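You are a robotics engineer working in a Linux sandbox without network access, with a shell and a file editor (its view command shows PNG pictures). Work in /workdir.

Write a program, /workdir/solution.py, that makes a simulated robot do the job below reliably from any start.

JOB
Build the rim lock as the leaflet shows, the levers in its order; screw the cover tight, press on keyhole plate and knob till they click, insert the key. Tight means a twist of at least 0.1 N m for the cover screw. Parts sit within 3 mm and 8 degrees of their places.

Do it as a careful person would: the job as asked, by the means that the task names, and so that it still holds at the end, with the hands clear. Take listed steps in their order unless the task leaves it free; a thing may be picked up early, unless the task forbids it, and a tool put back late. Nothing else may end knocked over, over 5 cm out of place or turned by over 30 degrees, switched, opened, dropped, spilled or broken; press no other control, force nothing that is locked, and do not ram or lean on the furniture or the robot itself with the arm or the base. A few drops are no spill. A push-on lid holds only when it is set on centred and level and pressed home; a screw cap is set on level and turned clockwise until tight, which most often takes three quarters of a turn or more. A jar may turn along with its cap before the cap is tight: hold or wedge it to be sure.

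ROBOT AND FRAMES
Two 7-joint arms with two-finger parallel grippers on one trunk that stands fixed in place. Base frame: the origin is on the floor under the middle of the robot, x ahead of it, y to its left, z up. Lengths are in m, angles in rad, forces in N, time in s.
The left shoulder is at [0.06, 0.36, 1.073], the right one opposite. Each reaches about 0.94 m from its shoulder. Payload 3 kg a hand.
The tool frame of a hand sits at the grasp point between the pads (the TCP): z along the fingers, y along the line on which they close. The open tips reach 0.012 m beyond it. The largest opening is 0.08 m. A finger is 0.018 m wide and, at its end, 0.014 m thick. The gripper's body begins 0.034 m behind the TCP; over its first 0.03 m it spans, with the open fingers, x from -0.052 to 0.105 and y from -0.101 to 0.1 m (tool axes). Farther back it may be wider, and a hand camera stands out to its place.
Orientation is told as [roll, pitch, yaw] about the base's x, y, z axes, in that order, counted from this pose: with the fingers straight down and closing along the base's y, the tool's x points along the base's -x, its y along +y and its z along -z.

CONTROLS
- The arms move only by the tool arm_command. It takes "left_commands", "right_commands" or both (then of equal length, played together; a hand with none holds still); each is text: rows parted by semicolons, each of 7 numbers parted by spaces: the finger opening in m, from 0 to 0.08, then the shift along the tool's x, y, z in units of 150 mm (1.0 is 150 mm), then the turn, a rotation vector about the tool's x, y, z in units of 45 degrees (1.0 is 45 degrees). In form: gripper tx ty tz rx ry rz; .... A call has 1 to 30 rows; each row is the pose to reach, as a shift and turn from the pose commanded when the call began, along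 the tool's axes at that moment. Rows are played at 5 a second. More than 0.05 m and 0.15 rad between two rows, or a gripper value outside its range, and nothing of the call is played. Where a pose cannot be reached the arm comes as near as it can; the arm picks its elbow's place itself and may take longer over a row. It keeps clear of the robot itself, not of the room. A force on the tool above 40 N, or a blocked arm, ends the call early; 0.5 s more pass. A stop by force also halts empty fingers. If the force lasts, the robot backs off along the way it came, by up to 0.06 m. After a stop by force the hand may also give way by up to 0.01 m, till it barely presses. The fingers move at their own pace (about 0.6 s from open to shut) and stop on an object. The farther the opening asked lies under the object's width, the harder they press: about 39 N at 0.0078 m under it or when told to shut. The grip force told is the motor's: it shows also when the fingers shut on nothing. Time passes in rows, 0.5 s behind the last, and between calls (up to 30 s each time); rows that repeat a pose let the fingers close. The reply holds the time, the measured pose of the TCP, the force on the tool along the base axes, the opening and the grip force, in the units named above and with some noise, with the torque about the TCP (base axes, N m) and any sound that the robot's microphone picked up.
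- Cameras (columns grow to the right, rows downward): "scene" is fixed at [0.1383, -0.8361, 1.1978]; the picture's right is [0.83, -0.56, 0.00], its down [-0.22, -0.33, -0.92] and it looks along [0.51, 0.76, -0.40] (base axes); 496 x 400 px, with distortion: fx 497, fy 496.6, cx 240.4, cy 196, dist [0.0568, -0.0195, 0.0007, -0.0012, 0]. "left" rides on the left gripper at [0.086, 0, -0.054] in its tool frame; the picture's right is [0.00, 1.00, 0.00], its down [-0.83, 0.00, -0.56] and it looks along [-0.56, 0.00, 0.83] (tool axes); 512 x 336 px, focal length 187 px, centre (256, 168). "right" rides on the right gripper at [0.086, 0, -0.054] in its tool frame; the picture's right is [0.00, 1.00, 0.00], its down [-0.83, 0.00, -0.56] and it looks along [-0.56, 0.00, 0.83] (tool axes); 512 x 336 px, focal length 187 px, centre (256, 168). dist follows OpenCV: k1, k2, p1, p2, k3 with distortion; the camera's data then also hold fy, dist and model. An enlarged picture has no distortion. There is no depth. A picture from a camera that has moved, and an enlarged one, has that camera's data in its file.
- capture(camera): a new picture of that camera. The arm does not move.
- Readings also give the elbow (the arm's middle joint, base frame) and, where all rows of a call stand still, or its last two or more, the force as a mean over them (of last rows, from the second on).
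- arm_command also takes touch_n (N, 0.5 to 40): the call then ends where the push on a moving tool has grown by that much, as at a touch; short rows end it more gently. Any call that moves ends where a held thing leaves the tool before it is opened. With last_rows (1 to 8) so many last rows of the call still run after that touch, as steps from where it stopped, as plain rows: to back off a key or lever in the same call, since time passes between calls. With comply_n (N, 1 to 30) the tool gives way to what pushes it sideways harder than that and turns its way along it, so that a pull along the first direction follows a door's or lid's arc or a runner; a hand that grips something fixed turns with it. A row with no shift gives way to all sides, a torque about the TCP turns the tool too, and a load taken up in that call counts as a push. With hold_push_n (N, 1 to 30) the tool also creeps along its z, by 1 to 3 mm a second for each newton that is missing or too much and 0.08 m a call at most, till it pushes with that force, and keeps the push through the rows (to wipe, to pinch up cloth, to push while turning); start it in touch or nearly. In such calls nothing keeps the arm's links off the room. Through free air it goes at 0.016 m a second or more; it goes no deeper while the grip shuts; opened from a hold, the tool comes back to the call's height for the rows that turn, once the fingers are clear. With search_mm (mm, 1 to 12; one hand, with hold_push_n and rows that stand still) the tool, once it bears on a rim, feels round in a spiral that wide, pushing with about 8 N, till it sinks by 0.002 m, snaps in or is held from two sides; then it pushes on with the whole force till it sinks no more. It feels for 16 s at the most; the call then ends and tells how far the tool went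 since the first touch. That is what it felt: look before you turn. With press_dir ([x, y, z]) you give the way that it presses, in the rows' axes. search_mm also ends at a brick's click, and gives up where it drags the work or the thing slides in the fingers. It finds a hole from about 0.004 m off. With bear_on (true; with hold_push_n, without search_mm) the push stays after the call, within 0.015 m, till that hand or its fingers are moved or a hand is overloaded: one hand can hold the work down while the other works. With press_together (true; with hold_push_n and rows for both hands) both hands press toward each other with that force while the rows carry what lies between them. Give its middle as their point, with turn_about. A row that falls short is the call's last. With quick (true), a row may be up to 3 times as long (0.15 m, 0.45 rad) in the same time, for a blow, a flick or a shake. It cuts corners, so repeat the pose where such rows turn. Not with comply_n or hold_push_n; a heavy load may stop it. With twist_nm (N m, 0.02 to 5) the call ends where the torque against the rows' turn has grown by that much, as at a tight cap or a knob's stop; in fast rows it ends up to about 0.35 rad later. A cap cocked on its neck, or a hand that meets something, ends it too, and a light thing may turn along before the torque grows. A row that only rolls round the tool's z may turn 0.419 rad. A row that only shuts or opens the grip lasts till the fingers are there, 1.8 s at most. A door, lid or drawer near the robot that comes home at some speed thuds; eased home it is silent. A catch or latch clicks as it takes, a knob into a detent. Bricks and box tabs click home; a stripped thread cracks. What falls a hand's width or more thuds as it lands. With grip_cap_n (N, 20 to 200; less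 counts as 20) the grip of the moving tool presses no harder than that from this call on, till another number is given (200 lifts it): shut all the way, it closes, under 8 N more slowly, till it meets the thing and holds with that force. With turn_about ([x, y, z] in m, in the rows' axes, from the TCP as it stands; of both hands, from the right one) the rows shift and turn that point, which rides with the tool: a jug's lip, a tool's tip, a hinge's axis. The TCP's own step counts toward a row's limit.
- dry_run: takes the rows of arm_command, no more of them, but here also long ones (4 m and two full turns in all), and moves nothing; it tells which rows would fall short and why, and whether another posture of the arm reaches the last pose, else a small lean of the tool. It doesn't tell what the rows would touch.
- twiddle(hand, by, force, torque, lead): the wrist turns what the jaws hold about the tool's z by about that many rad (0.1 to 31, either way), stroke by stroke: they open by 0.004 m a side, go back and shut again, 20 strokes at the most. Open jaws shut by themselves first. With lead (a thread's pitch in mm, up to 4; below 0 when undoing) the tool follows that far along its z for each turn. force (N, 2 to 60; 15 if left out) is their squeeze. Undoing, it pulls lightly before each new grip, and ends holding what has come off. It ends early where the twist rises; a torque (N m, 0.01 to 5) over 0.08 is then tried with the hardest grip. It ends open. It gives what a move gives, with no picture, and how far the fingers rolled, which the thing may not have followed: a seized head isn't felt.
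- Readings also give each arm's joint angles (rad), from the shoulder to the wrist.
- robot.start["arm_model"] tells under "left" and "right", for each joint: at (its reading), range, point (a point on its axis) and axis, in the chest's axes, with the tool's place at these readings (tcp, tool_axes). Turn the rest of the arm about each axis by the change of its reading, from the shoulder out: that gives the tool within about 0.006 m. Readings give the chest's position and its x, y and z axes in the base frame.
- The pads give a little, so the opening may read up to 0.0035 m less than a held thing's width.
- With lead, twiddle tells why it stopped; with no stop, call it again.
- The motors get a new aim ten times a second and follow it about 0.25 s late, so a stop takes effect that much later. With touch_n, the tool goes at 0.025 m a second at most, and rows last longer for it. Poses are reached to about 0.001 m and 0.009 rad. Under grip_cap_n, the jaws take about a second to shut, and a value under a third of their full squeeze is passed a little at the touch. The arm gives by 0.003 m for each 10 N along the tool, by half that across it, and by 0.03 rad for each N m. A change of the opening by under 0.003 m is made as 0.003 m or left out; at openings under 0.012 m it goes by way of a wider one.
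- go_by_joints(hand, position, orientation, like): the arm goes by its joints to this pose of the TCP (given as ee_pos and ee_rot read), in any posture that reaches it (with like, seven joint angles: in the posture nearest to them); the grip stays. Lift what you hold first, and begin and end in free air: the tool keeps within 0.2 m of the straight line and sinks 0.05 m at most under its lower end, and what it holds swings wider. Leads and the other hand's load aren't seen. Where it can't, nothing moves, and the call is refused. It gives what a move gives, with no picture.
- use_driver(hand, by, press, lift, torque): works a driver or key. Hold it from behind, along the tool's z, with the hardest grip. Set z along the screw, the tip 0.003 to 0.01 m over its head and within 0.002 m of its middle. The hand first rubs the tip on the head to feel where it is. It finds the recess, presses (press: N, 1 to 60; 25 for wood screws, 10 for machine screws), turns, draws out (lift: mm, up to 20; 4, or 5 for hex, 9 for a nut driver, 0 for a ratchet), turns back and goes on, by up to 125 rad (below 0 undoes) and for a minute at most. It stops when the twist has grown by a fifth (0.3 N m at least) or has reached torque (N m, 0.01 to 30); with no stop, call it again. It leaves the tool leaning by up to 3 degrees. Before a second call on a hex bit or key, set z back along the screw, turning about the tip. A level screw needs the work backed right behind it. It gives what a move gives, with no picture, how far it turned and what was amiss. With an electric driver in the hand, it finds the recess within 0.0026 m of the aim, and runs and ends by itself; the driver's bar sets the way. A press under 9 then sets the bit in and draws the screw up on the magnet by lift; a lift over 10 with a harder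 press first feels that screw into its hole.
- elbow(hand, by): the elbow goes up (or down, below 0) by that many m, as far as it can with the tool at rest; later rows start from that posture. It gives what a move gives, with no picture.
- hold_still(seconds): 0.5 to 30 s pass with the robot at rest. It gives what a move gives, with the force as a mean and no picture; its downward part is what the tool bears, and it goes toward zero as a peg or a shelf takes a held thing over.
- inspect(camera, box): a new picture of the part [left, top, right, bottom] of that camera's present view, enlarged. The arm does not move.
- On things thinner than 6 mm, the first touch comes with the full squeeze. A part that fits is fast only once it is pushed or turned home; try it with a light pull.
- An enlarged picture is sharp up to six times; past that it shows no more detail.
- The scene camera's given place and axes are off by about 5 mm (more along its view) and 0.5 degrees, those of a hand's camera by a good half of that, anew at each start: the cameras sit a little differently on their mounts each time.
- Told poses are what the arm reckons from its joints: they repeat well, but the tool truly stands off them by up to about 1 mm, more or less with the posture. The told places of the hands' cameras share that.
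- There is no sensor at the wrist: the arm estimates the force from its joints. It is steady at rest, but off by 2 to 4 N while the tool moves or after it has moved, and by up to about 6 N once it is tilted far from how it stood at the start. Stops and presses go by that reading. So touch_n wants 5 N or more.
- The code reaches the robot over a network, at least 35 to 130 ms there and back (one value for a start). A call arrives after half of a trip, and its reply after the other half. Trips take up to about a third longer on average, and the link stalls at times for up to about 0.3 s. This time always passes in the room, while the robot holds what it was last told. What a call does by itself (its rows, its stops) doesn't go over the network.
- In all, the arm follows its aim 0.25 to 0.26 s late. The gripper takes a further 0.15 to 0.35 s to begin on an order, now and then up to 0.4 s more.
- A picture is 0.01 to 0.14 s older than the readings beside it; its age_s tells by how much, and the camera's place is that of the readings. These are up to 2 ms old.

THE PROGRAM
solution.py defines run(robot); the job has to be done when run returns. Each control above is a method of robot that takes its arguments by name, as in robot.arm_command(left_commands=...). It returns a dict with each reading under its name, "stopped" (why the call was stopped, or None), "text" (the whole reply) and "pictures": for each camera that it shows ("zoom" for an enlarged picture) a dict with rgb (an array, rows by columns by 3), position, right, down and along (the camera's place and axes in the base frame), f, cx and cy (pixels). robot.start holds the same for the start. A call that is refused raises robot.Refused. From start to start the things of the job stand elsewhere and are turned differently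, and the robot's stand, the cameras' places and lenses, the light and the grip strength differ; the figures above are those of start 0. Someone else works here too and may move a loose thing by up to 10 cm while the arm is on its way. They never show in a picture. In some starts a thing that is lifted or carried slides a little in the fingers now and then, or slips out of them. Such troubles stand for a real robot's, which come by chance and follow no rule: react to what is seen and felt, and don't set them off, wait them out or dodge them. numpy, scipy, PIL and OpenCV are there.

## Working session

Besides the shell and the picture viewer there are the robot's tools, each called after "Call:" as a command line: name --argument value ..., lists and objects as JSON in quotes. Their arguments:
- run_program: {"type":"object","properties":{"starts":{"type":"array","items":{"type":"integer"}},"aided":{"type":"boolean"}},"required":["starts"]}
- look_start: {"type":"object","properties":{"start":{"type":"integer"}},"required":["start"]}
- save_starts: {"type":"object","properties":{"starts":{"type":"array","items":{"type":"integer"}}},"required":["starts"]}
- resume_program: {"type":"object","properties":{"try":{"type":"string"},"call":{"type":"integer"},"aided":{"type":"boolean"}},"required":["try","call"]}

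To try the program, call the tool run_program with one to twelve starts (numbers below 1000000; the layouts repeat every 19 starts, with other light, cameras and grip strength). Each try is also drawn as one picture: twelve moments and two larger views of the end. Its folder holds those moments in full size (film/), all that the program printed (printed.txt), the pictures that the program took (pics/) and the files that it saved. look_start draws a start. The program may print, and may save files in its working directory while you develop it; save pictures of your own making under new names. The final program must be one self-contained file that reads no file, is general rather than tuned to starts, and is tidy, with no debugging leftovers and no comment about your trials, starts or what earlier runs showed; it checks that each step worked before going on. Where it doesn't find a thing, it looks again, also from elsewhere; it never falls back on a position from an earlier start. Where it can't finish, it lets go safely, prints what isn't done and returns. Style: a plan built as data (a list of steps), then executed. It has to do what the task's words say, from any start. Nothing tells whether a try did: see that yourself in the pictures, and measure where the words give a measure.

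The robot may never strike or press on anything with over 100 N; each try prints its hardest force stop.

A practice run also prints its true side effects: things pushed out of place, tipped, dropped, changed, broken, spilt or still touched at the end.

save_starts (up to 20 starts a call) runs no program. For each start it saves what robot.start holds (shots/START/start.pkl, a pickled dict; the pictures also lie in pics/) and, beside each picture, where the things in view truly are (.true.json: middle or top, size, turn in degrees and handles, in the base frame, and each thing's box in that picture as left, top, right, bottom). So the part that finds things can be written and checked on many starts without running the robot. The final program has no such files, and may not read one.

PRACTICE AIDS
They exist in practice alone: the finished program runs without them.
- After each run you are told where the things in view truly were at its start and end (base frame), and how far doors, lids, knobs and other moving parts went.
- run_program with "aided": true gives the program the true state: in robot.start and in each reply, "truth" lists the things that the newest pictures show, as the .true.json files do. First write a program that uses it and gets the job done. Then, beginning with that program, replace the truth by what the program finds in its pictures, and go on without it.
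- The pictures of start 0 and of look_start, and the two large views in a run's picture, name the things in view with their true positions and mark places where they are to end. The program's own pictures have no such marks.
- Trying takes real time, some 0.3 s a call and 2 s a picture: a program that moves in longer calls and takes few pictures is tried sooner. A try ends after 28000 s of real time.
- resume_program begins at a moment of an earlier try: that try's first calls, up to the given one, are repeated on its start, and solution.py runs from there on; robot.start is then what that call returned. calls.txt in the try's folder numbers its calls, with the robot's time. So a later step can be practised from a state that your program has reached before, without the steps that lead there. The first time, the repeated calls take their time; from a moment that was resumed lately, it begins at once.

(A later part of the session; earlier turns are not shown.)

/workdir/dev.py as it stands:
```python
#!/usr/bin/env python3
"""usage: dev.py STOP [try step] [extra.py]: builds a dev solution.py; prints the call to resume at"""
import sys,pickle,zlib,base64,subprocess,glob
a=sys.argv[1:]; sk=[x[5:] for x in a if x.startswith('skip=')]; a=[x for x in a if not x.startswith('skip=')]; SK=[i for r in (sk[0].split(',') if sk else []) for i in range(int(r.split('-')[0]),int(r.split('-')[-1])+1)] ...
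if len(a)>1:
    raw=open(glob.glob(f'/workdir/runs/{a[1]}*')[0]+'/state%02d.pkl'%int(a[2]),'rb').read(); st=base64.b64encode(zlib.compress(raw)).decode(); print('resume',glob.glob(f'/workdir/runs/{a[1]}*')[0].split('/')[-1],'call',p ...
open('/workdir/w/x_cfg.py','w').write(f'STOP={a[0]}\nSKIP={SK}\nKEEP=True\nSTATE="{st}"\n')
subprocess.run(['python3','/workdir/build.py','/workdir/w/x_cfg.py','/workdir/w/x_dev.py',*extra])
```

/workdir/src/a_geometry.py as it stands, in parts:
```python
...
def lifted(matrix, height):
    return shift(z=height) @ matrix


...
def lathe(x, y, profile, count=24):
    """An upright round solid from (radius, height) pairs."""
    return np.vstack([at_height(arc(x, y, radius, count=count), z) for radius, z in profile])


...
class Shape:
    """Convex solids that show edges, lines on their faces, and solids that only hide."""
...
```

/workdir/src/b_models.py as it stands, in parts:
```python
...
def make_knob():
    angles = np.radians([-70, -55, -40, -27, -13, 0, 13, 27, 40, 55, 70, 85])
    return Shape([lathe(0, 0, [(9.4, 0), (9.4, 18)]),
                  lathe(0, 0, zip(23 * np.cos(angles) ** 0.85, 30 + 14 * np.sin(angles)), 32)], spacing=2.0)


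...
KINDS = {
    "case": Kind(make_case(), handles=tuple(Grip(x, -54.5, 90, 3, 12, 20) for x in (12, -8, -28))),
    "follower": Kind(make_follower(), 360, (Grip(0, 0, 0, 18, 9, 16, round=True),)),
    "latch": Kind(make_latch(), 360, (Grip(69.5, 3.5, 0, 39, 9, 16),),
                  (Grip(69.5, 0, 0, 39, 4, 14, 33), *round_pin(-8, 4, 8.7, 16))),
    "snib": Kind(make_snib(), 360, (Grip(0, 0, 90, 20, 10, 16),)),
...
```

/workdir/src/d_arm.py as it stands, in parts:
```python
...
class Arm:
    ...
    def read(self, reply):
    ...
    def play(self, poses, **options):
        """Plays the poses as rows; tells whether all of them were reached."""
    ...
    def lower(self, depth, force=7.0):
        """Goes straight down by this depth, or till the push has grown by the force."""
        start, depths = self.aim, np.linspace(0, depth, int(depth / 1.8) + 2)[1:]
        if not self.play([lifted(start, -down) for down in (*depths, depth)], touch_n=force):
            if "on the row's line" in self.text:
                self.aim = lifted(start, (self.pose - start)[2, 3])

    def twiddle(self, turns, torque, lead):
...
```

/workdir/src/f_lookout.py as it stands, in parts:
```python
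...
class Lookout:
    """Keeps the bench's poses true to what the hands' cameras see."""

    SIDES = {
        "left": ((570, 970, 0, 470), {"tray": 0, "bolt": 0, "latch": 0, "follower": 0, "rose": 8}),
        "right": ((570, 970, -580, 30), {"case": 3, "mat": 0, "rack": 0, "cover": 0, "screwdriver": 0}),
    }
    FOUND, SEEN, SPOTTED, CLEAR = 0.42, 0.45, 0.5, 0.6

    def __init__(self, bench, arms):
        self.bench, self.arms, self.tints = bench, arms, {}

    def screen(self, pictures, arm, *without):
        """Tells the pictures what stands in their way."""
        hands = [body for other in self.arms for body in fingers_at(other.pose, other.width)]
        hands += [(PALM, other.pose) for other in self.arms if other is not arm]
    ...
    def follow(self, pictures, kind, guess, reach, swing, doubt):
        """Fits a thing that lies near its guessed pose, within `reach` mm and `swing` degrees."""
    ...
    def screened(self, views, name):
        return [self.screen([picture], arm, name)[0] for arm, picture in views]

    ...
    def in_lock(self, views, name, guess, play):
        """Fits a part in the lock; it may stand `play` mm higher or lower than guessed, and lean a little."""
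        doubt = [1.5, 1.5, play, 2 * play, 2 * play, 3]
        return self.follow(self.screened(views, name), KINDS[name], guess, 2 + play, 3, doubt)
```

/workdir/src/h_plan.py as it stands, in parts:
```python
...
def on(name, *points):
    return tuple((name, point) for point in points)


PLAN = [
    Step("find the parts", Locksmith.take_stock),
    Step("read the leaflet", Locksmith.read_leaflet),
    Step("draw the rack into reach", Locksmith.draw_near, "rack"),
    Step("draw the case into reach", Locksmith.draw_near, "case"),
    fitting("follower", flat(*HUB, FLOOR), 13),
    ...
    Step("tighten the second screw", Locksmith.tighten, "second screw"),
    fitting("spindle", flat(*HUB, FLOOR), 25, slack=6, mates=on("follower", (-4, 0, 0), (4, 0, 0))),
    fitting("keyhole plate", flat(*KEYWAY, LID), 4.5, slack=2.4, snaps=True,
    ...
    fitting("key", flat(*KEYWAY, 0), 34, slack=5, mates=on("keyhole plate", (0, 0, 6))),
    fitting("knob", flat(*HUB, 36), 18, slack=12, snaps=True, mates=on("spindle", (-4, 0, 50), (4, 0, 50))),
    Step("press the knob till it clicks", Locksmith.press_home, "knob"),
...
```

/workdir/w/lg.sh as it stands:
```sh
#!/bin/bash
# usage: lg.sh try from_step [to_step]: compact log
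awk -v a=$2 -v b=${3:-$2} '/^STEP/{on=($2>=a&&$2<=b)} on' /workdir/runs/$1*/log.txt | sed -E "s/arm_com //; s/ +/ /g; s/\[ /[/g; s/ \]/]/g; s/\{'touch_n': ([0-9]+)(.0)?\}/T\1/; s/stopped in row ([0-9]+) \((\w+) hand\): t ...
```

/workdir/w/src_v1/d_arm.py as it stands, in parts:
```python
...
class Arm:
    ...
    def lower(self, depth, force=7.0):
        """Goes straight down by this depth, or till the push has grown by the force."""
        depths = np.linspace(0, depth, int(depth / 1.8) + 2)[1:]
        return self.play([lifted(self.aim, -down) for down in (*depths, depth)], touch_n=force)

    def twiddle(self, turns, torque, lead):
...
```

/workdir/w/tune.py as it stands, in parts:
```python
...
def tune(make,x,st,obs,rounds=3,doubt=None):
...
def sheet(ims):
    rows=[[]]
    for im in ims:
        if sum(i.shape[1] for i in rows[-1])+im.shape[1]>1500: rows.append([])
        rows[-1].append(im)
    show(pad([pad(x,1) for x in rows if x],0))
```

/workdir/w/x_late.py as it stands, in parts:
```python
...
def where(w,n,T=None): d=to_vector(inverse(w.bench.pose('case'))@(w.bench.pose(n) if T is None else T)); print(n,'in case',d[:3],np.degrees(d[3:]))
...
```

View /workdir/w/v.png

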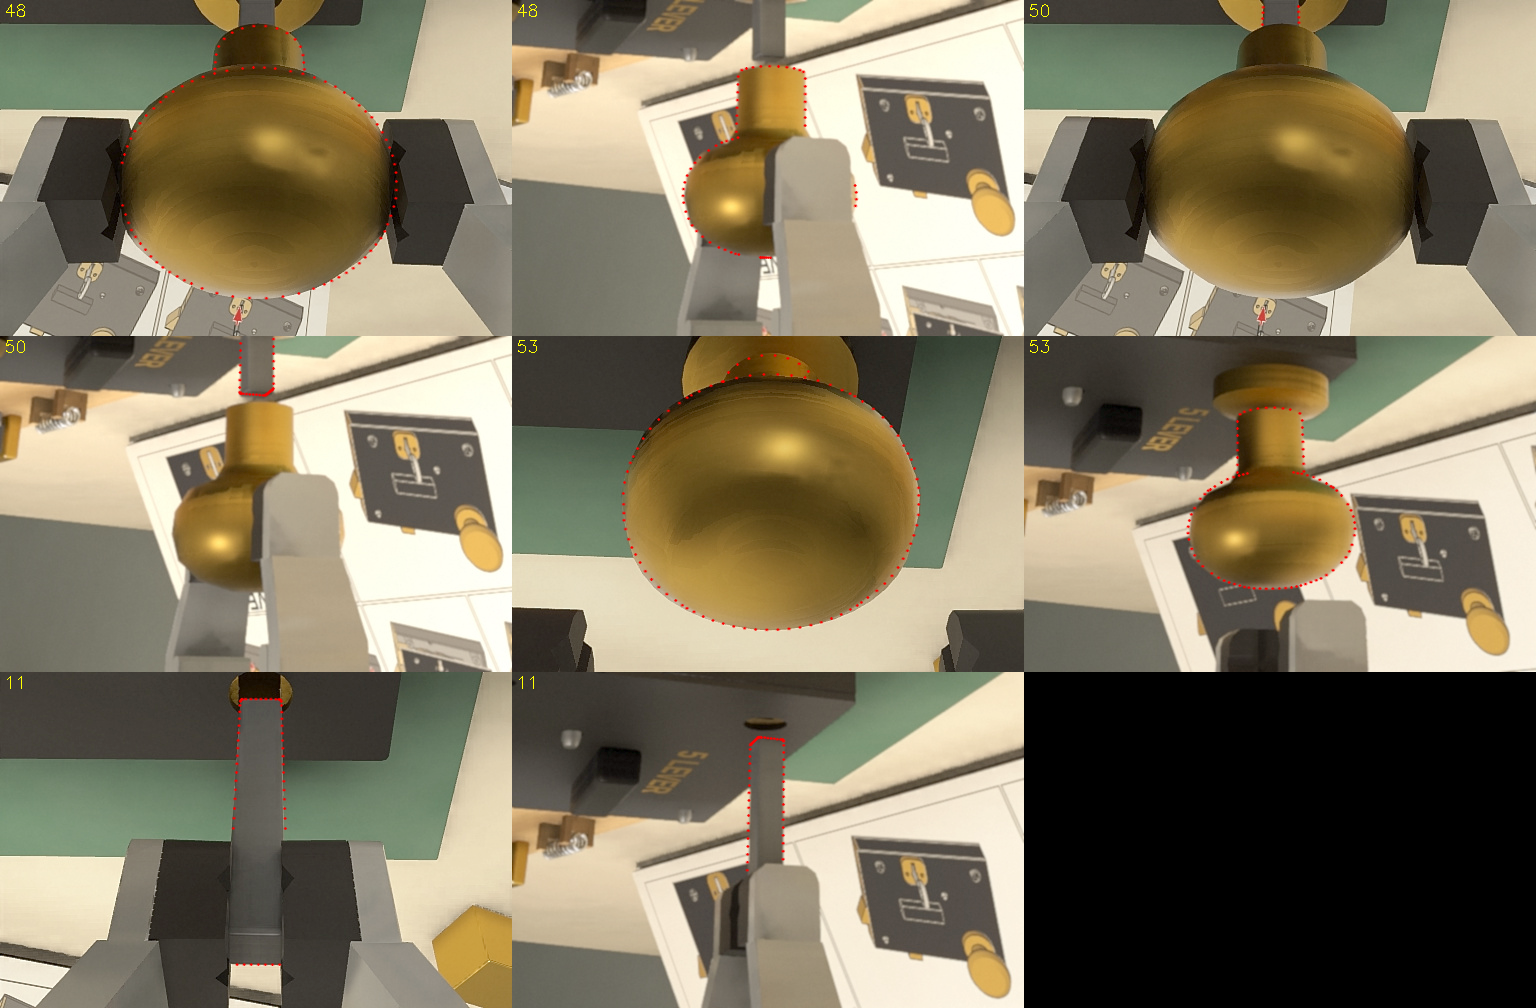

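```bash
cd /workdir/w; cat tune.py; grep -n "#17[6-9]\|#18[0-3]" ../runs/029*/log.txt | cut -c1-120
```

```text
from dev import *
def score(P,sh,T):
    a=[]
    for p in P:
        pts,nr=p.edges_of(sh,T)
        if len(pts):
            w=apply(T,pts); sc=p.focal/np.linalg.norm(w-p.camera[:3,3],axis=1); o,s=p.nearest_edges(p.project(w),nr,max(1.5,.6*np.median(sc))); a.append((s*np.exp(-(o/np.maximum(1,.2*sc))**2/2)).mean())
    return np.mean(a)
def tune(make,x,st,obs,rounds=3,doubt=None):
    D=[loadfit(a.split(':')[0],int(a.split(':')[1])) for a in obs]; x=np.array(x,float); st=np.array(st,float)
    D=[([P[int(c)] for c in a.split(':')[2]] if a.count(':')>1 else P,d) for (P,d),a in zip(D,obs)]
    def ev(x,G,re=(.7,.4,.3)):
        sh=make(*x); H=[refine(P,sh,T,doubt or d['doubt'],reaches=re,**d['o']).pose for (P,d),T in zip(D,G)]
        return np.mean([score(P,sh,T) for (P,d),T in zip(D,H)]),H
    G=[d['pose'] for P,d in D]
    for k in range(3): best,G=ev(x,G,(2.5,1.5,1,.7,.4))
    print(x,best)
    for it in range(rounds):
        for i in np.flatnonzero(st):
            for sg in(1,-1):
                for _ in range(8):
                    y=x.copy(); y[i]+=sg*st[i]; s,g=ev(y,G)
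                    if s>best+1e-3: best,G,x=s,g,y
                    else: break
        st/=1.6; print(x,round(best,3),flush=True)
    sh=make(*x); ims=[]
    for (P,d),T in zip(D,G):
        print('  moved',(T-d['pose'])[:3,3],'z %.1f share %.2f'%(T[2,3],refine(P,sh,T,doubt or d['doubt'],**d['o']).share))
        for p in P:
            q=p.project(apply(T,sh.corners)); lo=np.clip(q.min(0)-12,0,None).astype(int); hi=np.minimum(q.max(0)+12,p.rgb.shape[1::-1]).astype(int); k=min(min(460/(hi-lo)),6)
            im=cv2.resize(bgr(p)[lo[1]:hi[1],lo[0]:hi[0]],None,fx=k,fy=k,interpolation=cv2.INTER_CUBIC)
            for u in (p.project(apply(T,p.edges_of(sh,T)[0]))-lo+.5)*k-.5: cv2.circle(im,tuple((u*8).round().astype(int)),8,(0,0,255),-1,cv2.LINE_AA,3)
            ims.append(im)
    return ims
def sheet(ims):
    rows=[[]]
    for im in ims:
        if sum(i.shape[1] for i in rows[-1])+im.shape[1]>1500: rows.append([])
        rows[-1].append(im)
    show(pad([pad(x,1) for x in rows if x],0))
59:  #176 arm_com r rows=3  p=[761.7 -29.5 819.2] w=7.3 F=[1.1 0.3 0.1] t=229 
60:  #177 arm_com r rows=3  p=[761.8 -29.7 819.5] w=7.3 F=[-0.1 -0.7 -0.1] t=230 
61:  #178 arm_com r rows=3  p=[762.1 -29.2 819.9] w=7.3 F=[0.4 0.3 0.7] t=232 
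62:  #179 arm_com r rows=3  p=[762.4 -29.2 819.5] w=7.3 F=[ 0.  -0.3  0.5] t=233 
63:  #180 arm_com r rows=3  p=[762.1 -29.4 819.6] w=7.3 F=[ 0.8 -0.4 -0.2] t=234 
64:  #181 arm_com r rows=3  p=[762.6 -29.2 819.5] w=7.3 F=[ 0.8  0.1 -0.8] t=235 
66:  #182 arm_com r rows=17 {'touch_n': 7.0} p=[762.9 -28.9 813.8] w=7.3 F=[1.2 0.4 0.5] t=237 stopped in row 7 (right h
68:  #183 arm_com r rows=5  p=[762.3 -29.3 822.1] w=7.3 F=[ 0.5 -0.1 -0.4] t=238 
```

```bash
cd /workdir/w; cat > t1.py <<'E'
from tune import *
def make(R,zc,up,dn,p1,p2,rn):
    an=np.radians([-70,-55,-40,-27,-13,0,13,27,40,55,70,85])
    return Shape([lathe(0,0,[(rn,0),(rn,18)]),lathe(0,0,[(R*np.cos(a)**(p1 if a>0 else p2),zc+(up if a>0 else dn)*np.sin(a)) for a in an],32)],spacing=2.)
import tune as T
_l=T.loadfit
def lf(r,n):
    P,d=_l(r,n); d['o'].pop('favour',None); return P,d
T.loadfit=lf
sheet(tune(make,[23,30,14,14,.85,.85,9.4],[.3,.7,.5,.5,.1,.1,.2],['029:45','029:48','029:53'],rounds=3,doubt=[1.5,1.5,1,.3,.3,.01]))
E
time python3 t1.py
```

```text
[23.   30.   14.   14.    0.85  0.85  9.4 ] 0.5472837209235937
[23.   30.   14.   14.    0.85  0.85  9.4 ] 0.547
[23.   30.   13.69 14.    0.85  0.85  9.4 ] 0.549
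[23.   30.   13.69 14.    0.85  0.85  9.4 ] 0.549
  moved [ 0.1   0.05 -0.18] z 748.5 share 0.75
  moved [ 0.06 -0.06 -0.01] z 800.3 share 0.52
  moved [-0.05 -0.04  0.18] z 779.8 share 0.59
real	0m5.475s
user	0m10.329s
sys	0m0.072s
```

View /workdir/w/v.png

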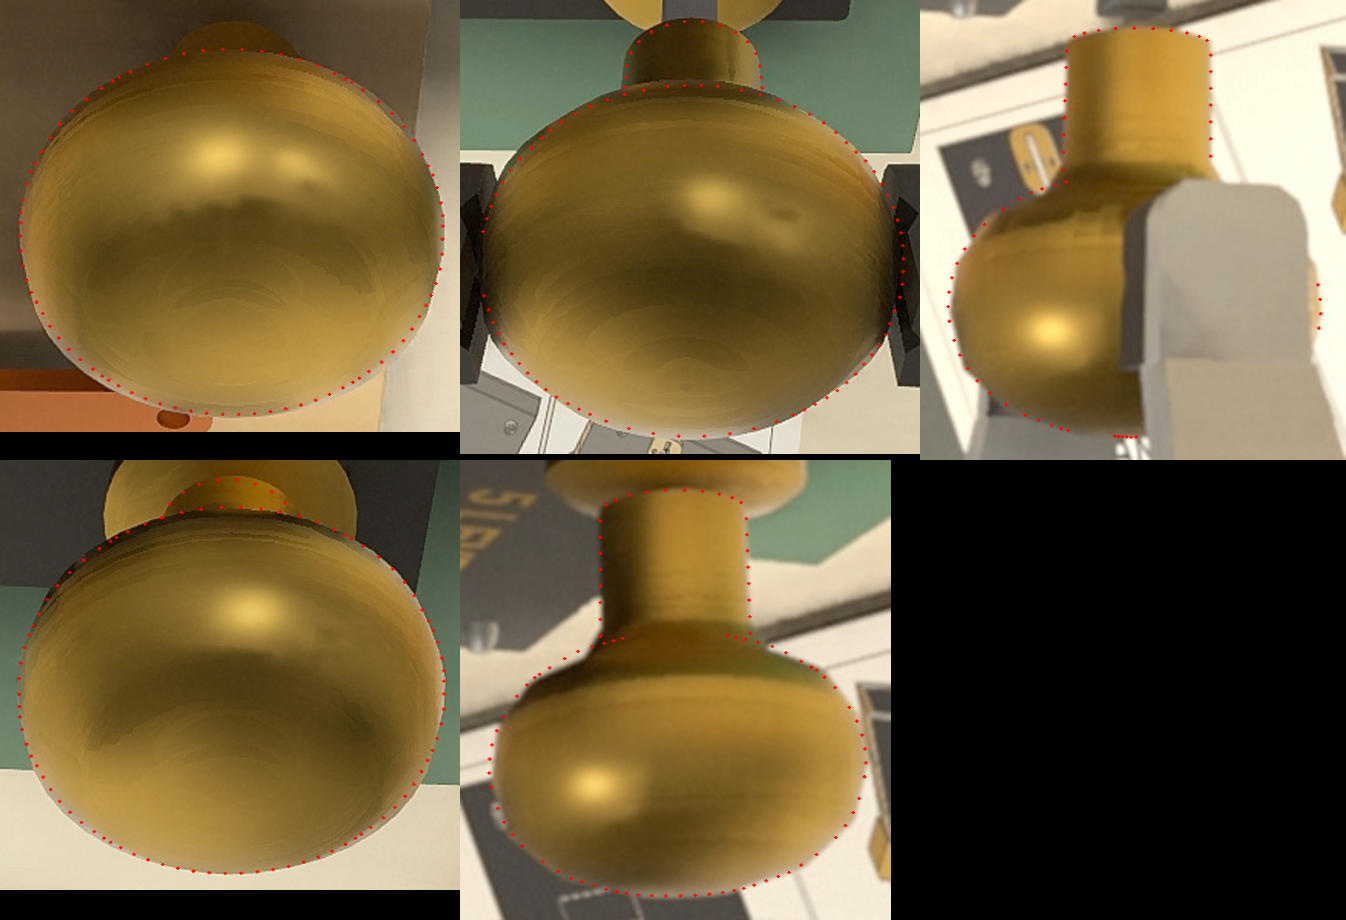

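```bash
cd /workdir/w; sed -i 's/^sheet(tune(make,.*$/for x0 in ([22.7,30,14.5,14,1,1,9.4],[23,30,15,15,1.1,1.1,9.3],[22.6,29.5,14.5,13,.9,.9,9.3]): sheet(tune(make,x0,[.2,.5,.4,.4,.07,.07,.15],["029:45","029:48","029:53"],rounds=2,doubt=[1.5,1.5,1,.3,.3,.01]))/' t1.py; python3 t1.py
```

```text
[22.7 30.  14.5 14.   1.   1.   9.4] 0.49005256021887816
[23.1  30.5  14.5  14.    0.86  1.    9.4 ] 0.541
[22.97 30.19 14.5  13.75  0.82  1.04  9.4 ] 0.567
  moved [-0.03  0.06 -0.7 ] z 748.0 share 0.81
  moved [ 0.24 -0.23 -0.83] z 799.5 share 0.56
  moved [-0.11 -0.07 -0.53] z 779.1 share 0.66
[23.  30.  15.  15.   1.1  1.1  9.3] 0.5033741019525501
[23.   30.5  15.4  15.    1.03  1.1   9.3 ] 0.527
[23.   30.5  15.15 15.    0.94  1.14  9.3 ] 0.543
  moved [ 0.13  0.01 -1.1 ] z 747.6 share 0.80
  moved [ 0.2  -0.06 -1.02] z 799.3 share 0.53
  moved [-0.08 -0.07 -0.83] z 778.8 share 0.56
[22.6 29.5 14.5 13.   0.9  0.9  9.3] 0.48941592549117957
[23.   29.5  14.5  13.    0.83  0.9   9.15] 0.567
[23.   29.5  14.5  13.    0.83  0.9   9.15] 0.567
  moved [ 0.1   0.09 -0.11] z 748.5 share 0.86
  moved [ 0.11  0.12 -0.13] z 800.2 share 0.55
  moved [-0.05 -0.08  0.15] z 779.8 share 0.67
```

```bash
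cd /workdir; python3 - <<'E'
def sub(f,a,b):
    s=open(f).read(); assert s.count(a)==1,(f,a,s.count(a)); open(f,'w').write(s.replace(a,b))
sub('src/d_arm.py','''        start, depths = self.aim, np.linspace(0, depth, int(depth / 1.8) + 2)[1:]
        if not self.play([lifted(start, -down) for down in (*depths, depth)], touch_n=force):
            if "on the row's line" in self.text:
                self.aim = lifted(start, (self.pose - start)[2, 3])
''','''        depths = np.linspace(0, depth, int(depth / 1.8) + 2)[1:]
        self.play([lifted(self.aim, -down) for down in (*depths, depth)], touch_n=force)
''')
sub('src/b_models.py','''    return Shape([lathe(0, 0, [(9.4, 0), (9.4, 18)]),
                  lathe(0, 0, zip(23 * np.cos(angles) ** 0.85, 30 + 14 * np.sin(angles)), 32)], spacing=2.0)''',
'''    radii = 23 * np.cos(angles) ** np.where(angles > 0, 0.83, 0.97)
    heights = 30 + np.where(angles > 0, 14.3, 13.5) * np.sin(angles)
    return Shape([lathe(0, 0, [(9.25, 0), (9.25, 18)]), lathe(0, 0, zip(radii, heights), 32)], spacing=2.0)''')
sub('src/f_lookout.py','''        doubt = [1.5, 1.5, play, 2 * play, 2 * play, 3]
        return self.follow(self.screened(views, name), KINDS[name], guess, 2 + play, 3, doubt)''','''        doubt = [1.5, 1.5, play, 2 * play, 2 * play, 3 * play]
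        return self.follow(self.screened(views, name), KINDS[name], guess, 2 + play, 3 * play, doubt)''')
sub('src/f_lookout.py',"FOUND, SEEN, SPOTTED, CLEAR = 0.42, 0.45, 0.5, 0.6","FOUND, SEEN, SPOTTED, CLEAR = 0.42, 0.4, 0.5, 0.55")
sub('src/h_plan.py','slack=12, snaps=True','slack=6, snaps=True')
sub('src/h_plan.py','slack=6, mates=on("follower"','slack=5, mates=on("follower"')
E
python3 dev.py 99
```

```text
1882 lines
```

Call:
run_program --starts '[20,21,22,23]' --aided true

```text
start 20: the program crashed; ended at 350 s after 267 calls; force stops 0; side effects: none; picture: runs/030_start20/film.png
truly, at the start (base frame, m): rim lock case middle [0.776, -0.053, 0.758], turned -98.0 degrees; dead bolt middle [0.883, 0.146, 0.75], turned -90.0 degrees; red lever middle [0.692, 0.163, 0.757], turned -84.0 degrees; yellow lever middle [0.74, 0.272, 0.757], turned -84.0 degrees; green lever middle [0.635, 0.157, 0.757], turned -84.0 degrees; blue lever middle [0.682, 0.267, 0.757], turned -84.0 degrees; white lever middle [0.75, 0.169, 0.757], turned -84.0 degrees; bevelled latch middle [0.838, 0.286, 0.749], turned -107.0 degrees; brass follower middle [0.694, 0.355, 0.75], turned -78.0 degrees; copper link middle [0.796, -0.265, 0.758], turned -88.0 degrees; snib slide middle [0.841, -0.293, 0.758], turned -88.0 degrees; black lock cover middle [0.838, -0.444, 0.746], turned -75.0 degrees; square spindle middle [0.672, -0.234, 0.773], turned -88.0 degrees; brass rose middle [0.628, 0.261, 0.752], turned -84.0 degrees; long door key middle [0.677, -0.306, 0.786], turned -88.0 degrees; cover screw middle [0.612, -0.236, 0.756], turned -88.0 degrees
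truly, at the end (base frame, m): rim lock case middle [0.746, -0.065, 0.758], turned -98.0 degrees; dead bolt middle [0.73, -0.081, 0.756], turned -98.0 degrees; red lever middle [0.692, 0.163, 0.757], turned -84.0 degrees; yellow lever middle [0.74, 0.272, 0.757], turned -84.0 degrees; green lever middle [0.635, 0.157, 0.757], turned -84.0 degrees; blue lever middle [0.682, 0.267, 0.757], turned -84.0 degrees; white lever middle [0.75, 0.169, 0.757], turned -84.0 degrees; bevelled latch middle [0.841, 0.284, 0.752], turned -103.0 degrees; brass follower middle [0.785, -0.02, 0.756], turned -97.0 degrees; latch spring middle [0.772, -0.04, 0.75], turned -98.0 degrees; copper link middle [0.796, -0.265, 0.758], turned -88.0 degrees; snib slide middle [0.797, -0.099, 0.756], turned -98.0 degrees; black lock cover middle [0.838, -0.444, 0.746], turned -75.0 degrees; square spindle middle [0.672, -0.234, 0.773], turned -88.0 degrees; brass rose middle [0.628, 0.261, 0.752], turned -84.0 degrees; long door key middle [0.677, -0.306, 0.786], turned -88.0 degrees
fit the latch: the latch slipped out of the left hand
fit the latch: the latch is not where it was
fit the latch: the latch was not found
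fit the latch: the latch was not found
fit the latch: the latch was not found
fit the latch: the latch was not found
fit the latch: the latch was not found
FAILED 5
Traceback (most recent call last):
  File "solution.py", line 1892, in run
    if not w.attempt(PLAN[i]):
           ~~~~~~~~~^^^^^^^^^
  File "solution.py", line 1410, in attempt
    step.skill(self, *step.arguments)
    ~~~~~~~~~~^^^^^^^^^^^^^^^^^^^^^^^
  File "solution.py", line 1716, in fit
    if np.linalg.norm((place - self.target_of(name))[:3, 3]) < 4 and self.sits(name, place):
                               ~~~~~~~~~~~~~~^^^^^^
  File "solution.py", line 1630, in target_of
    actual = np.array([apply(self.bench.built[mate], point) for mate, point in seat.mates])
                             ~~~~~~~~~~~~~~~~^^^^^^
KeyError: 'latch'

start 21: the program ran to its end; ended at 1983 s after 855 calls; force stops 11, the hardest at 52 N; side effects: rl rose is still touched; picture: runs/030_start21/film.png
truly, at the start (base frame, m): rim lock case middle [0.799, -0.084, 0.758], turned -80.0 degrees; dead bolt middle [0.84, 0.127, 0.75], turned -102.0 degrees; red lever middle [0.673, 0.142, 0.757], turned -101.0 degrees; yellow lever middle [0.75, 0.233, 0.757], turned -101.0 degrees; green lever middle [0.616, 0.154, 0.757], turned -101.0 degrees; blue lever middle [0.694, 0.244, 0.757], turned -101.0 degrees; white lever middle [0.73, 0.131, 0.757], turned -101.0 degrees; bevelled latch middle [0.916, 0.222, 0.749], turned -80.0 degrees; brass follower middle [0.809, 0.383, 0.75], turned -62.0 degrees; latch spring middle [0.862, -0.264, 0.759], turned -92.0 degrees; copper link middle [0.817, -0.288, 0.758], turned -92.0 degrees; snib slide middle [0.86, -0.32, 0.758], turned -92.0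 degrees; black lock cover middle [0.691, -0.456, 0.746], turned -102.0 degrees; square spindle middle [0.696, -0.248, 0.773], turned -92.0 degrees; brass rose middle [0.641, 0.255, 0.752], turned -101.0 degrees; long door key middle [0.696, -0.32, 0.786], turned -92.0 degrees
truly, at the end (base frame, m): rim lock case middle [0.711, -0.035, 0.758], turned -37.0 degrees; bevelled latch middle [0.754, -0.037, 0.755], turned -37.0 degrees; snib slide middle [0.765, -0.007, 0.756], turned -37.0 degrees; black lock cover middle [0.71, -0.035, 0.773], turned -37.0 degrees; square spindle middle [0.695, 0.026, 0.771], turned 45.0 degrees; brass rose middle [0.622, -0.332, 0.916], turned -180.0 degrees; long door key middle [0.669, -0.324, 0.786], turned -92.0 degrees; cover screw middle [0.637, -0.029, 0.765], turned -32.0 degrees; cover screw middle [0.727, -0.099, 0.765], turned -62.0 degrees; keyhole plate middle [0.694, -0.074, 0.772], turned -37.0 degrees; brass door knob middle [0.738, -0.259, 0.77], turned -92.0 degrees; fittings board middle [0.717, -0.289, 0.755], turned -92.0 degrees; lever board middle [0.681, 0.159, 0.748], turned -89.0 degrees; cross screwdriver middle [0.611, -0.081, 0.755], turned 91.0 degrees; rubber mat middle [0.798, -0.085, 0.741], turned -80.0 degrees
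fit the latch: the latch is not where it was
tighten the first screw: the first screw did not get tight
fit the rose: the fingers met something on their way to the rose
fit the rose: the rose was not in the hand as it was taken
fit the rose: the rose was not in the hand as it was taken
fit the rose: the right arm was stopped on its way
fit the rose: the lock is not where it was
fit the rose: the left arm was stopped on its way
fit the rose: the right arm was stopped on its way
FAILED 23
the right arm was stopped on its way
fit the key: the lock is not where it was
fit the key: the right arm was stopped on its way
fit the key: the right arm was stopped on its way
fit the key: the right arm was stopped on its way
fit the key: the right arm was stopped on its way
fit the key: the right arm was stopped on its way
fit the key: the right arm was stopped on its way
FAILED 24
while standing back: the right arm was stopped on its way
end 14:51 5086 s

start 22: the program ran to its end; ended at 1452 s after 782 calls; force stops 1, the hardest at 42 N; side effects: none; picture: runs/030_start22/film.png
truly, at the start (base frame, m): rim lock case middle [0.796, -0.085, 0.758], turned -98.0 degrees; dead bolt middle [0.892, 0.138, 0.75], turned -83.0 degrees; red lever middle [0.691, 0.138, 0.757], turned -94.0 degrees; yellow lever middle [0.757, 0.237, 0.757], turned -94.0 degrees; green lever middle [0.634, 0.142, 0.757], turned -94.0 degrees; blue lever middle [0.699, 0.241, 0.757], turned -94.0 degrees; white lever middle [0.749, 0.133, 0.757], turned -94.0 degrees; bevelled latch middle [0.823, 0.235, 0.749], turned -86.0 degrees; brass follower middle [0.742, 0.399, 0.75], turned -116.0 degrees; latch spring middle [0.868, -0.252, 0.759], turned -91.0 degrees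; copper link middle [0.824, -0.277, 0.758], turned -91.0 degrees; snib slide middle [0.867, -0.308, 0.758], turned -91.0 degrees; black lock cover middle [0.825, -0.431, 0.746], turned -93.0 degrees; square spindle middle [0.703, -0.238, 0.773], turned -91.0 degrees; brass rose middle [0.645, 0.245, 0.752], turned -94.0 degrees; long door key middle [0.703, -0.31, 0.786], turned -91.0 degrees
truly, at the end (base frame, m): rim lock case middle [0.758, -0.099, 0.758], turned -98.0 degrees; dead bolt middle [0.742, -0.116, 0.756], turned -98.0 degrees; red lever middle [0.744, -0.102, 0.75], turned -97.0 degrees; yellow lever middle [0.744, -0.102, 0.753], turned -97.0 degrees; green lever middle [0.744, -0.102, 0.756], turned -97.0 degrees; blue lever middle [0.744, -0.103, 0.759], turned -98.0 degrees; white lever middle [0.744, -0.103, 0.762], turned -98.0 degrees; bevelled latch middle [0.778, -0.14, 0.755], turned -98.0 degrees; brass follower middle [0.797, -0.055, 0.757], turned -96.0 degrees; latch spring middle [0.784, -0.074, 0.75], turned -97.0 degrees; copper link middle [0.785, -0.074, 0.757], turned -97.0 degrees; snib slide middle [0.809, -0.132, 0.756], turned -98.0 degrees; black lock cover middle [0.758, -0.099, 0.773], turned -98.0 degrees; square spindle middle [0.804, -0.056, 0.771], turned 84.0 degrees; brass rose middle [0.805, -0.056, 0.773], turned -29.0 degrees; long door key middle [0.719, -0.104, 0.781], turned -98.0 degrees
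fit the bolt: the bolt slipped out of the right hand
fit the bolt: the bolt is not where it was
fit the key: the key does not sit right
fit the knob: the knob does not sit right
end 14:30 3807 s

start 23: the program ran to its end; ended at 751 s after 548 calls; force stops 0; side effects: none; picture: runs/030_start23/film.png
truly, at the start (base frame, m): rim lock case middle [0.809, -0.077, 0.758], turned -89.0 degrees; dead bolt middle [0.877, 0.139, 0.75], turned -102.0 degrees; red lever middle [0.702, 0.142, 0.757], turned -80.0 degrees; yellow lever middle [0.74, 0.254, 0.757], turned -80.0 degrees; green lever middle [0.645, 0.131, 0.757], turned -80.0 degrees; blue lever middle [0.683, 0.244, 0.757], turned -80.0 degrees; white lever middle [0.759, 0.152, 0.757], turned -80.0 degrees; bevelled latch middle [0.839, 0.328, 0.749], turned -72.0 degrees; brass follower middle [0.697, 0.351, 0.75], turned -94.0 degrees; latch spring middle [0.847, -0.26, 0.759], turned -94.0 degrees; copper link middle [0.801, -0.283, 0.758], turned -94.0 degrees; snib slide middle [0.843, -0.316, 0.758], turned -94.0 degrees; black lock cover middle [0.707, -0.473, 0.746], turned -80.0 degrees; square spindle middle [0.682, -0.24, 0.773], turned -94.0 degrees; brass rose middle [0.63, 0.234, 0.752], turned -80.0 degrees; long door key middle [0.679, -0.312, 0.786], turned -93.0 degrees
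truly, at the end (base frame, m): rim lock case middle [0.768, -0.092, 0.758], turned -89.0 degrees; dead bolt middle [0.755, -0.11, 0.756], turned -89.0 degrees; red lever middle [0.679, 0.137, 0.757], turned -82.0 degrees; yellow lever middle [0.732, 0.252, 0.757], turned -80.0 degrees; green lever middle [0.645, 0.131, 0.757], turned -80.0 degrees; blue lever middle [0.683, 0.244, 0.757], turned -80.0 degrees; white lever middle [0.759, 0.152, 0.757], turned -80.0 degrees; bevelled latch middle [0.794, -0.129, 0.755], turned -89.0 degrees; brass follower middle [0.8, -0.041, 0.756], turned -92.0 degrees; copper link middle [0.791, -0.062, 0.756], turned -89.0 degrees; snib slide middle [0.824, -0.116, 0.756], turned -89.0 degrees; black lock cover middle [0.707, -0.473, 0.746], turned -80.0 degrees; square spindle middle [0.667, -0.241, 0.773], turned -93.0 degrees; brass rose middle [0.63, 0.234, 0.752], turned -80.0 degrees; long door key middle [0.665, -0.312, 0.786], turned -93.0 degrees; cover screw middle [0.608, -0.237, 0.756], turned -93.0 degrees
fit the latch: the latch is not where it was
fit lever 1: the fingers did not shut on the red lever
fit lever 1: no way to take the red lever
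fit lever 1: the fingers did not shut on the red lever
fit lever 1: the fingers did not shut on the red lever
fit lever 1: no way to take the red lever
fit lever 1: no way to take the red lever
fit lever 1: no way to take the red lever
FAILED 10
fit lever 2: the fingers did not shut on the yellow lever
fit lever 2: the fingers did not shut on the yellow lever
fit lever 2: the fingers did not shut on the yellow lever
fit lever 2: the fingers did not shut on the yellow lever
fit lever 2: the fingers did not shut on the yellow lever
fit lever 2: the fingers did not shut on the yellow lever
fit lever 2: no way to take the yellow lever
FAILED 11
end 13:43 1006 s
```

```bash
cd /workdir; for s in 20 21 22 23; do grep -h -E "^BEGIN|^END" runs/030_start$s/log.txt; done; grep -h ^STEP runs/030_start22/log.txt | cut -c1-130 | awk '{$1="";print}' | sed -E "s/'//g"; w/lg.sh 030_start20 5 | cut -c1-190 | head -40
```

```text
BEGIN 13:27:01
BEGIN 13:26:59
END 14:51:45 {'arm_command': 1790, 'inspect': 263, 'capture': 8, 'twiddle': 2885}
BEGIN 13:27:01
END 14:30:28 {'arm_command': 1577, 'inspect': 220, 'capture': 4, 'twiddle': 1875}
BEGIN 13:27:00
END 13:43:46 {'arm_command': 695, 'inspect': 170, 'capture': 28}
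 0 find the parts real 0 cpu 1 {}
 1 read the leaflet real 46 cpu 16 {arm_command: 8, inspect: 8, capture: 2}
 2 draw the rack into reach real 56 cpu 17 {arm_command: 14, inspect: 10, capture: 2}
 3 draw the case into reach real 79 cpu 18 {arm_command: 36, inspect: 11, capture: 2}
 4 fit the follower real 97 cpu 18 {arm_command: 53, inspect: 12, capture: 2}
 5 fit the latch real 171 cpu 22 {arm_command: 115, inspect: 20, capture: 2}
 6 fit the snib real 240 cpu 27 {arm_command: 171, inspect: 28, capture: 2}
 7 fit the spring real 280 cpu 30 {arm_command: 200, inspect: 36, capture: 2}
 8 fit the bolt real 334 cpu 34 {arm_command: 244, inspect: 43, capture: 2}
 9 fit the link real 488 cpu 43 {arm_command: 370, inspect: 60, capture: 4}
 10 fit lever 1 real 545 cpu 47 {arm_command: 415, inspect: 68, capture: 4}
 11 fit lever 2 real 640 cpu 51 {arm_command: 497, inspect: 78, capture: 4}
 12 fit lever 3 real 720 cpu 56 {arm_command: 565, inspect: 85, capture: 4}
 13 fit lever 4 real 795 cpu 59 {arm_command: 628, inspect: 93, capture: 4}
 14 fit lever 5 real 891 cpu 64 {arm_command: 712, inspect: 101, capture: 4}
 15 fit the cover real 999 cpu 69 {arm_command: 805, inspect: 111, capture: 4}
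 16 fit the first screw real 1050 cpu 73 {arm_command: 846, inspect: 118, capture: 4}
 17 tighten the first screw real 1107 cpu 77 {arm_command: 890, inspect: 126, capture: 4}
 18 fit the second screw real 2102 cpu 82 {arm_command: 916, inspect: 135, capture: 4, twiddle: 956}
 19 tighten the second screw real 2181 cpu 86 {arm_command: 982, inspect: 145, capture: 4, twiddle: 956}
 20 fit the spindle real 3144 cpu 91 {arm_command: 1011, inspect: 154, capture: 4, twiddle: 1875}
 21 fit the keyhole plate real 3201 cpu 95 {arm_command: 1057, inspect: 161, capture: 4, twiddle: 1875}
 22 press the keyhole plate till it clicks real 3275 cpu 98 {arm_command: 1122, inspect: 168, capture: 4, twiddle: 187
 23 fit the rose real 3275 cpu 98 {arm_command: 1122, inspect: 168, capture: 4, twiddle: 1875}
 24 fit the key real 3371 cpu 103 {arm_command: 1206, inspect: 175, capture: 4, twiddle: 1875}
 25 fit the knob real 3502 cpu 114 {arm_command: 1306, inspect: 195, capture: 4, twiddle: 1875}
 26 press the knob till it clicks real 3797 cpu 124 {arm_command: 1567, inspect: 220, capture: 4, twiddle: 1875}
STEP 5 fit the latch real 147 cpu 22 {'arm_command': 93, 'inspect': 19, 'capture': 2}
 #79 r r20 p=[691.8 -199.5 930.2] w=19.2 F=[-0.8 -2.2 -1.4] t=120 
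 #80 r r14 p=[619.2 -330.2 930.2] w=19.2 F=[1.2 -0.5 0.2] t=124 left_mean force: [-1.48, 0.04, 0.38] | right_mean force: [0.88, -0.92, 0.06]
 #81 l r14 p=[829.3 254.9 791.] w=79.4 F=[-0.9 -0.1 1.] t=127 
 #82 l r1 p=[829.3 254.8 790.9] w=50.5 F=[-0.9 -0.1 1.] t=128 left_mean force: [-0.87, -0.09, 0.96] | right_mean force: [0.34, -3.59, 0.65]
 fit13 check latch p=[846.84 322.37 740.07] yaw -107.0 tilt 0.1 share 0.89 n 280 d0=[-0.45 1.29 0.14] [0.02 0.06 -0.08]
 #84 l r3 p=[830.7 255. 775.1] w=50.5 F=[0.7 1.8 0.6] t=130 
 #85 l r9 T7 p=[830.5 255.1 761.] w=50.5 F=[0.2 0.5 1.8] t=132 
 #86 l r1 p=[830.5 255.1 761.1] w=38.7 F=[0.4 0.5 1.7] t=134 left_mean force: [0.3, 0.55, 1.79] | right_mean force: [0.27, -3.6, 0.61]
 TRUE bevelled latch [841. 284. 752.] -103.0 90
 #87 l r20 p=[822.1 245.7 797.9] w=0.0 F=[1. 1.6 1.6] t=135 stopped in row 4 (left hand): the held thing left the tool; the commanded pose is now the measured one
PRINT fit the latch: the latch slipped out of the left hand
 #88 l r6 p=[822.4 245.4 791.2] w=0.0 F=[-0.5 -0.4 1.9] t=138 
 #89 l r1 p=[822.4 245.4 791.2] w=50.8 F=[-0.5 -0.4 2.] t=139 left_mean force: [-0.52, -0.44, 1.92] | right_mean force: [-0.13, -0.86, -0.27]
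 fit14 check latch p=[854.59 314.8 740.35] yaw -115.6 tilt 0.3 share 0.24 n 75 d0=[-7.45 3.98 0.03] [0.01 -0. -0.5]
PRINT fit the latch: the latch is not where it was
 #91 l r13 p=[768.1 358.5 987.3] w=50.8 F=[-0.5 -0.3 1.2] t=142 left_mean force: [-0.53, -0.28, 1.06] | right_mean force: [0.06, -1.76, -1.0]
 #92 l r1 p=[768.1 358.4 987.3] w=79.7 F=[-0.5 -0.3 1.2] t=144 left_mean force: [-0.52, -0.25, 1.23] | right_mean force: [-0.28, -1.91, -1.02]
 #100 l r14 p=[728.7 259. 987.3] w=79.7 F=[-1. 0.8 1.9] t=148 left_mean force: [-0.95, 0.64, 1.76] | right_mean force: [0.25, -1.95, -0.43]
 fit15 spot latch p=[849.17 319.88 739.88] yaw -103.6 tilt 0.8 share 0.35 n 233 d0=[0.04 -0.11 -0.12] [-0.71 -0.28 -0.7]
 fit16 spot latch p=[741.83 292.83 739.4] yaw -171.1 tilt 1.6 share 0.20 n 28 d0=[0.06 0.25 -0.6] [0.56 1.54 -0.02]
 fit17 spot latch p=[741.3 293.79 741.98] yaw -165.9 tilt 1.2 share 0.23 n 79 d0=[0.26 -0.67 0.48] [-0.86 0.82 0.49]
 fit18 spot latch p=[767.71 187.05 740.5] yaw -177.9 tilt 1.2 share 0.18 n 68 d0=[-0.54 -0.2 -1.] [0.36 -1.19 0.13]
 fit19 spot latch p=[763.27 247.97 739.76] yaw 97.1 tilt 0.9 share 0.21 n 81 d0=[0.47 0.82 -0.24] [-0.64 -0.62 -0.73]
 fit20 spot latch p=[769.92 175.01 764.35] yaw 95.4 tilt 1.8 share 0.24 n 164 d0=[-0.28 -0.42 -1.15] [1.78 0.34 0.5]
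 fit21 spot latch p=[766.23 289.01 741.85] yaw -90.0 tilt 0.8 share 0.18 n 99 d0=[-0.96 -0.97 0.35] [0.76 -0.16 -0.52]
 fit22 spot latch p=[774.98 173.69 741.05] yaw 104.9 tilt 0.2 share 0.20 n 86 d0=[-0.31 0.06 -0.45] [-0.16 -0.08 0.04]
 fit23 spot latch p=[752.84 296.92 742.94] yaw -166.6 tilt 2.2 share 0.20 n 85 d0=[0.52 1.06 -1.56] [-0.56 -2.09 -1.07]
 fit24 spot latch p=[629.56 183.19 745.52] yaw -4.2 tilt 0.5 share 0.21 n 74 d0=[-1.31 0.21 -0.48] [0.53 0.09 -0.41]
PRINT fit the latch: the latch was not found
 #108 l r10 p=[735.5 195.6 1007.8] w=79.7 F=[0.2 2.2 1.7] t=154 left_mean force: [0.07, 1.88, 1.45] | right_mean force: [-0.36, -2.37, -1.12]
 #116 l r14 p=[716.3 320.5 1007.] w=79.7 F=[-0.1 0.4 1.3] t=158 left_mean force: [-0.16, 0.25, 1.15] | right_mean force: [-0.16, -2.14, -0.11]
 fit25 spot latch p=[852.99 318.54 742.22] yaw -107.2 tilt 0.4 share 0.33 n 222 d0=[-0.02 0.24 0.72] [0.24 0.29 -0.26]
 fit26 spot latch p=[653.6 182.97 751.28] yaw 9.7 tilt 1.9 share 0.20 n 115 d0=[0.5 0.03 -0.72] [-1.39 -1.23 -0.48]
 fit27 spot latch p=[679.96 236.92 739.76] yaw 14.5 tilt 0.4 share 0.22 n 31 d0=[-0.16 -2.19 -0.24] [-0.41 0.01 1.56]
 fit28 spot latch p=[753.85 245.04 740.08] yaw 177.8 tilt 1.3 share 0.23 n 35 d0=[-1.38 1.29 0.08] [-0.28 1.25 -1.2]
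 fit29 spot latch p=[760.49 280.14 738.47] yaw -87.4 tilt 1.9 share 0.21 n 65 d0=[0.42 -0.74 -1.53] [-1.73 -0.79 0.14]
 fit30 spot latch p=[743.22 238.38 761.22] yaw 169.1 tilt 0.8 share 0.18 n 97 d0=[0.71 0.39 0.22] [-0.4 0.69 -1.14]
 fit31 spot latch p=[689.49 189.16 740.68] yaw 4.1 tilt 1.5 share 0.15 n 33 d0=[0.65 -0.75 0.68] [0.38 1.44 -1.27]
 fit32 spot latch p=[732.33 193.43 741.63] yaw -177.9 tilt 2.6 share 0.23 n 62 d0=[-1.8 -2.28 1.63] [-0.23 2.59 2.63]
```

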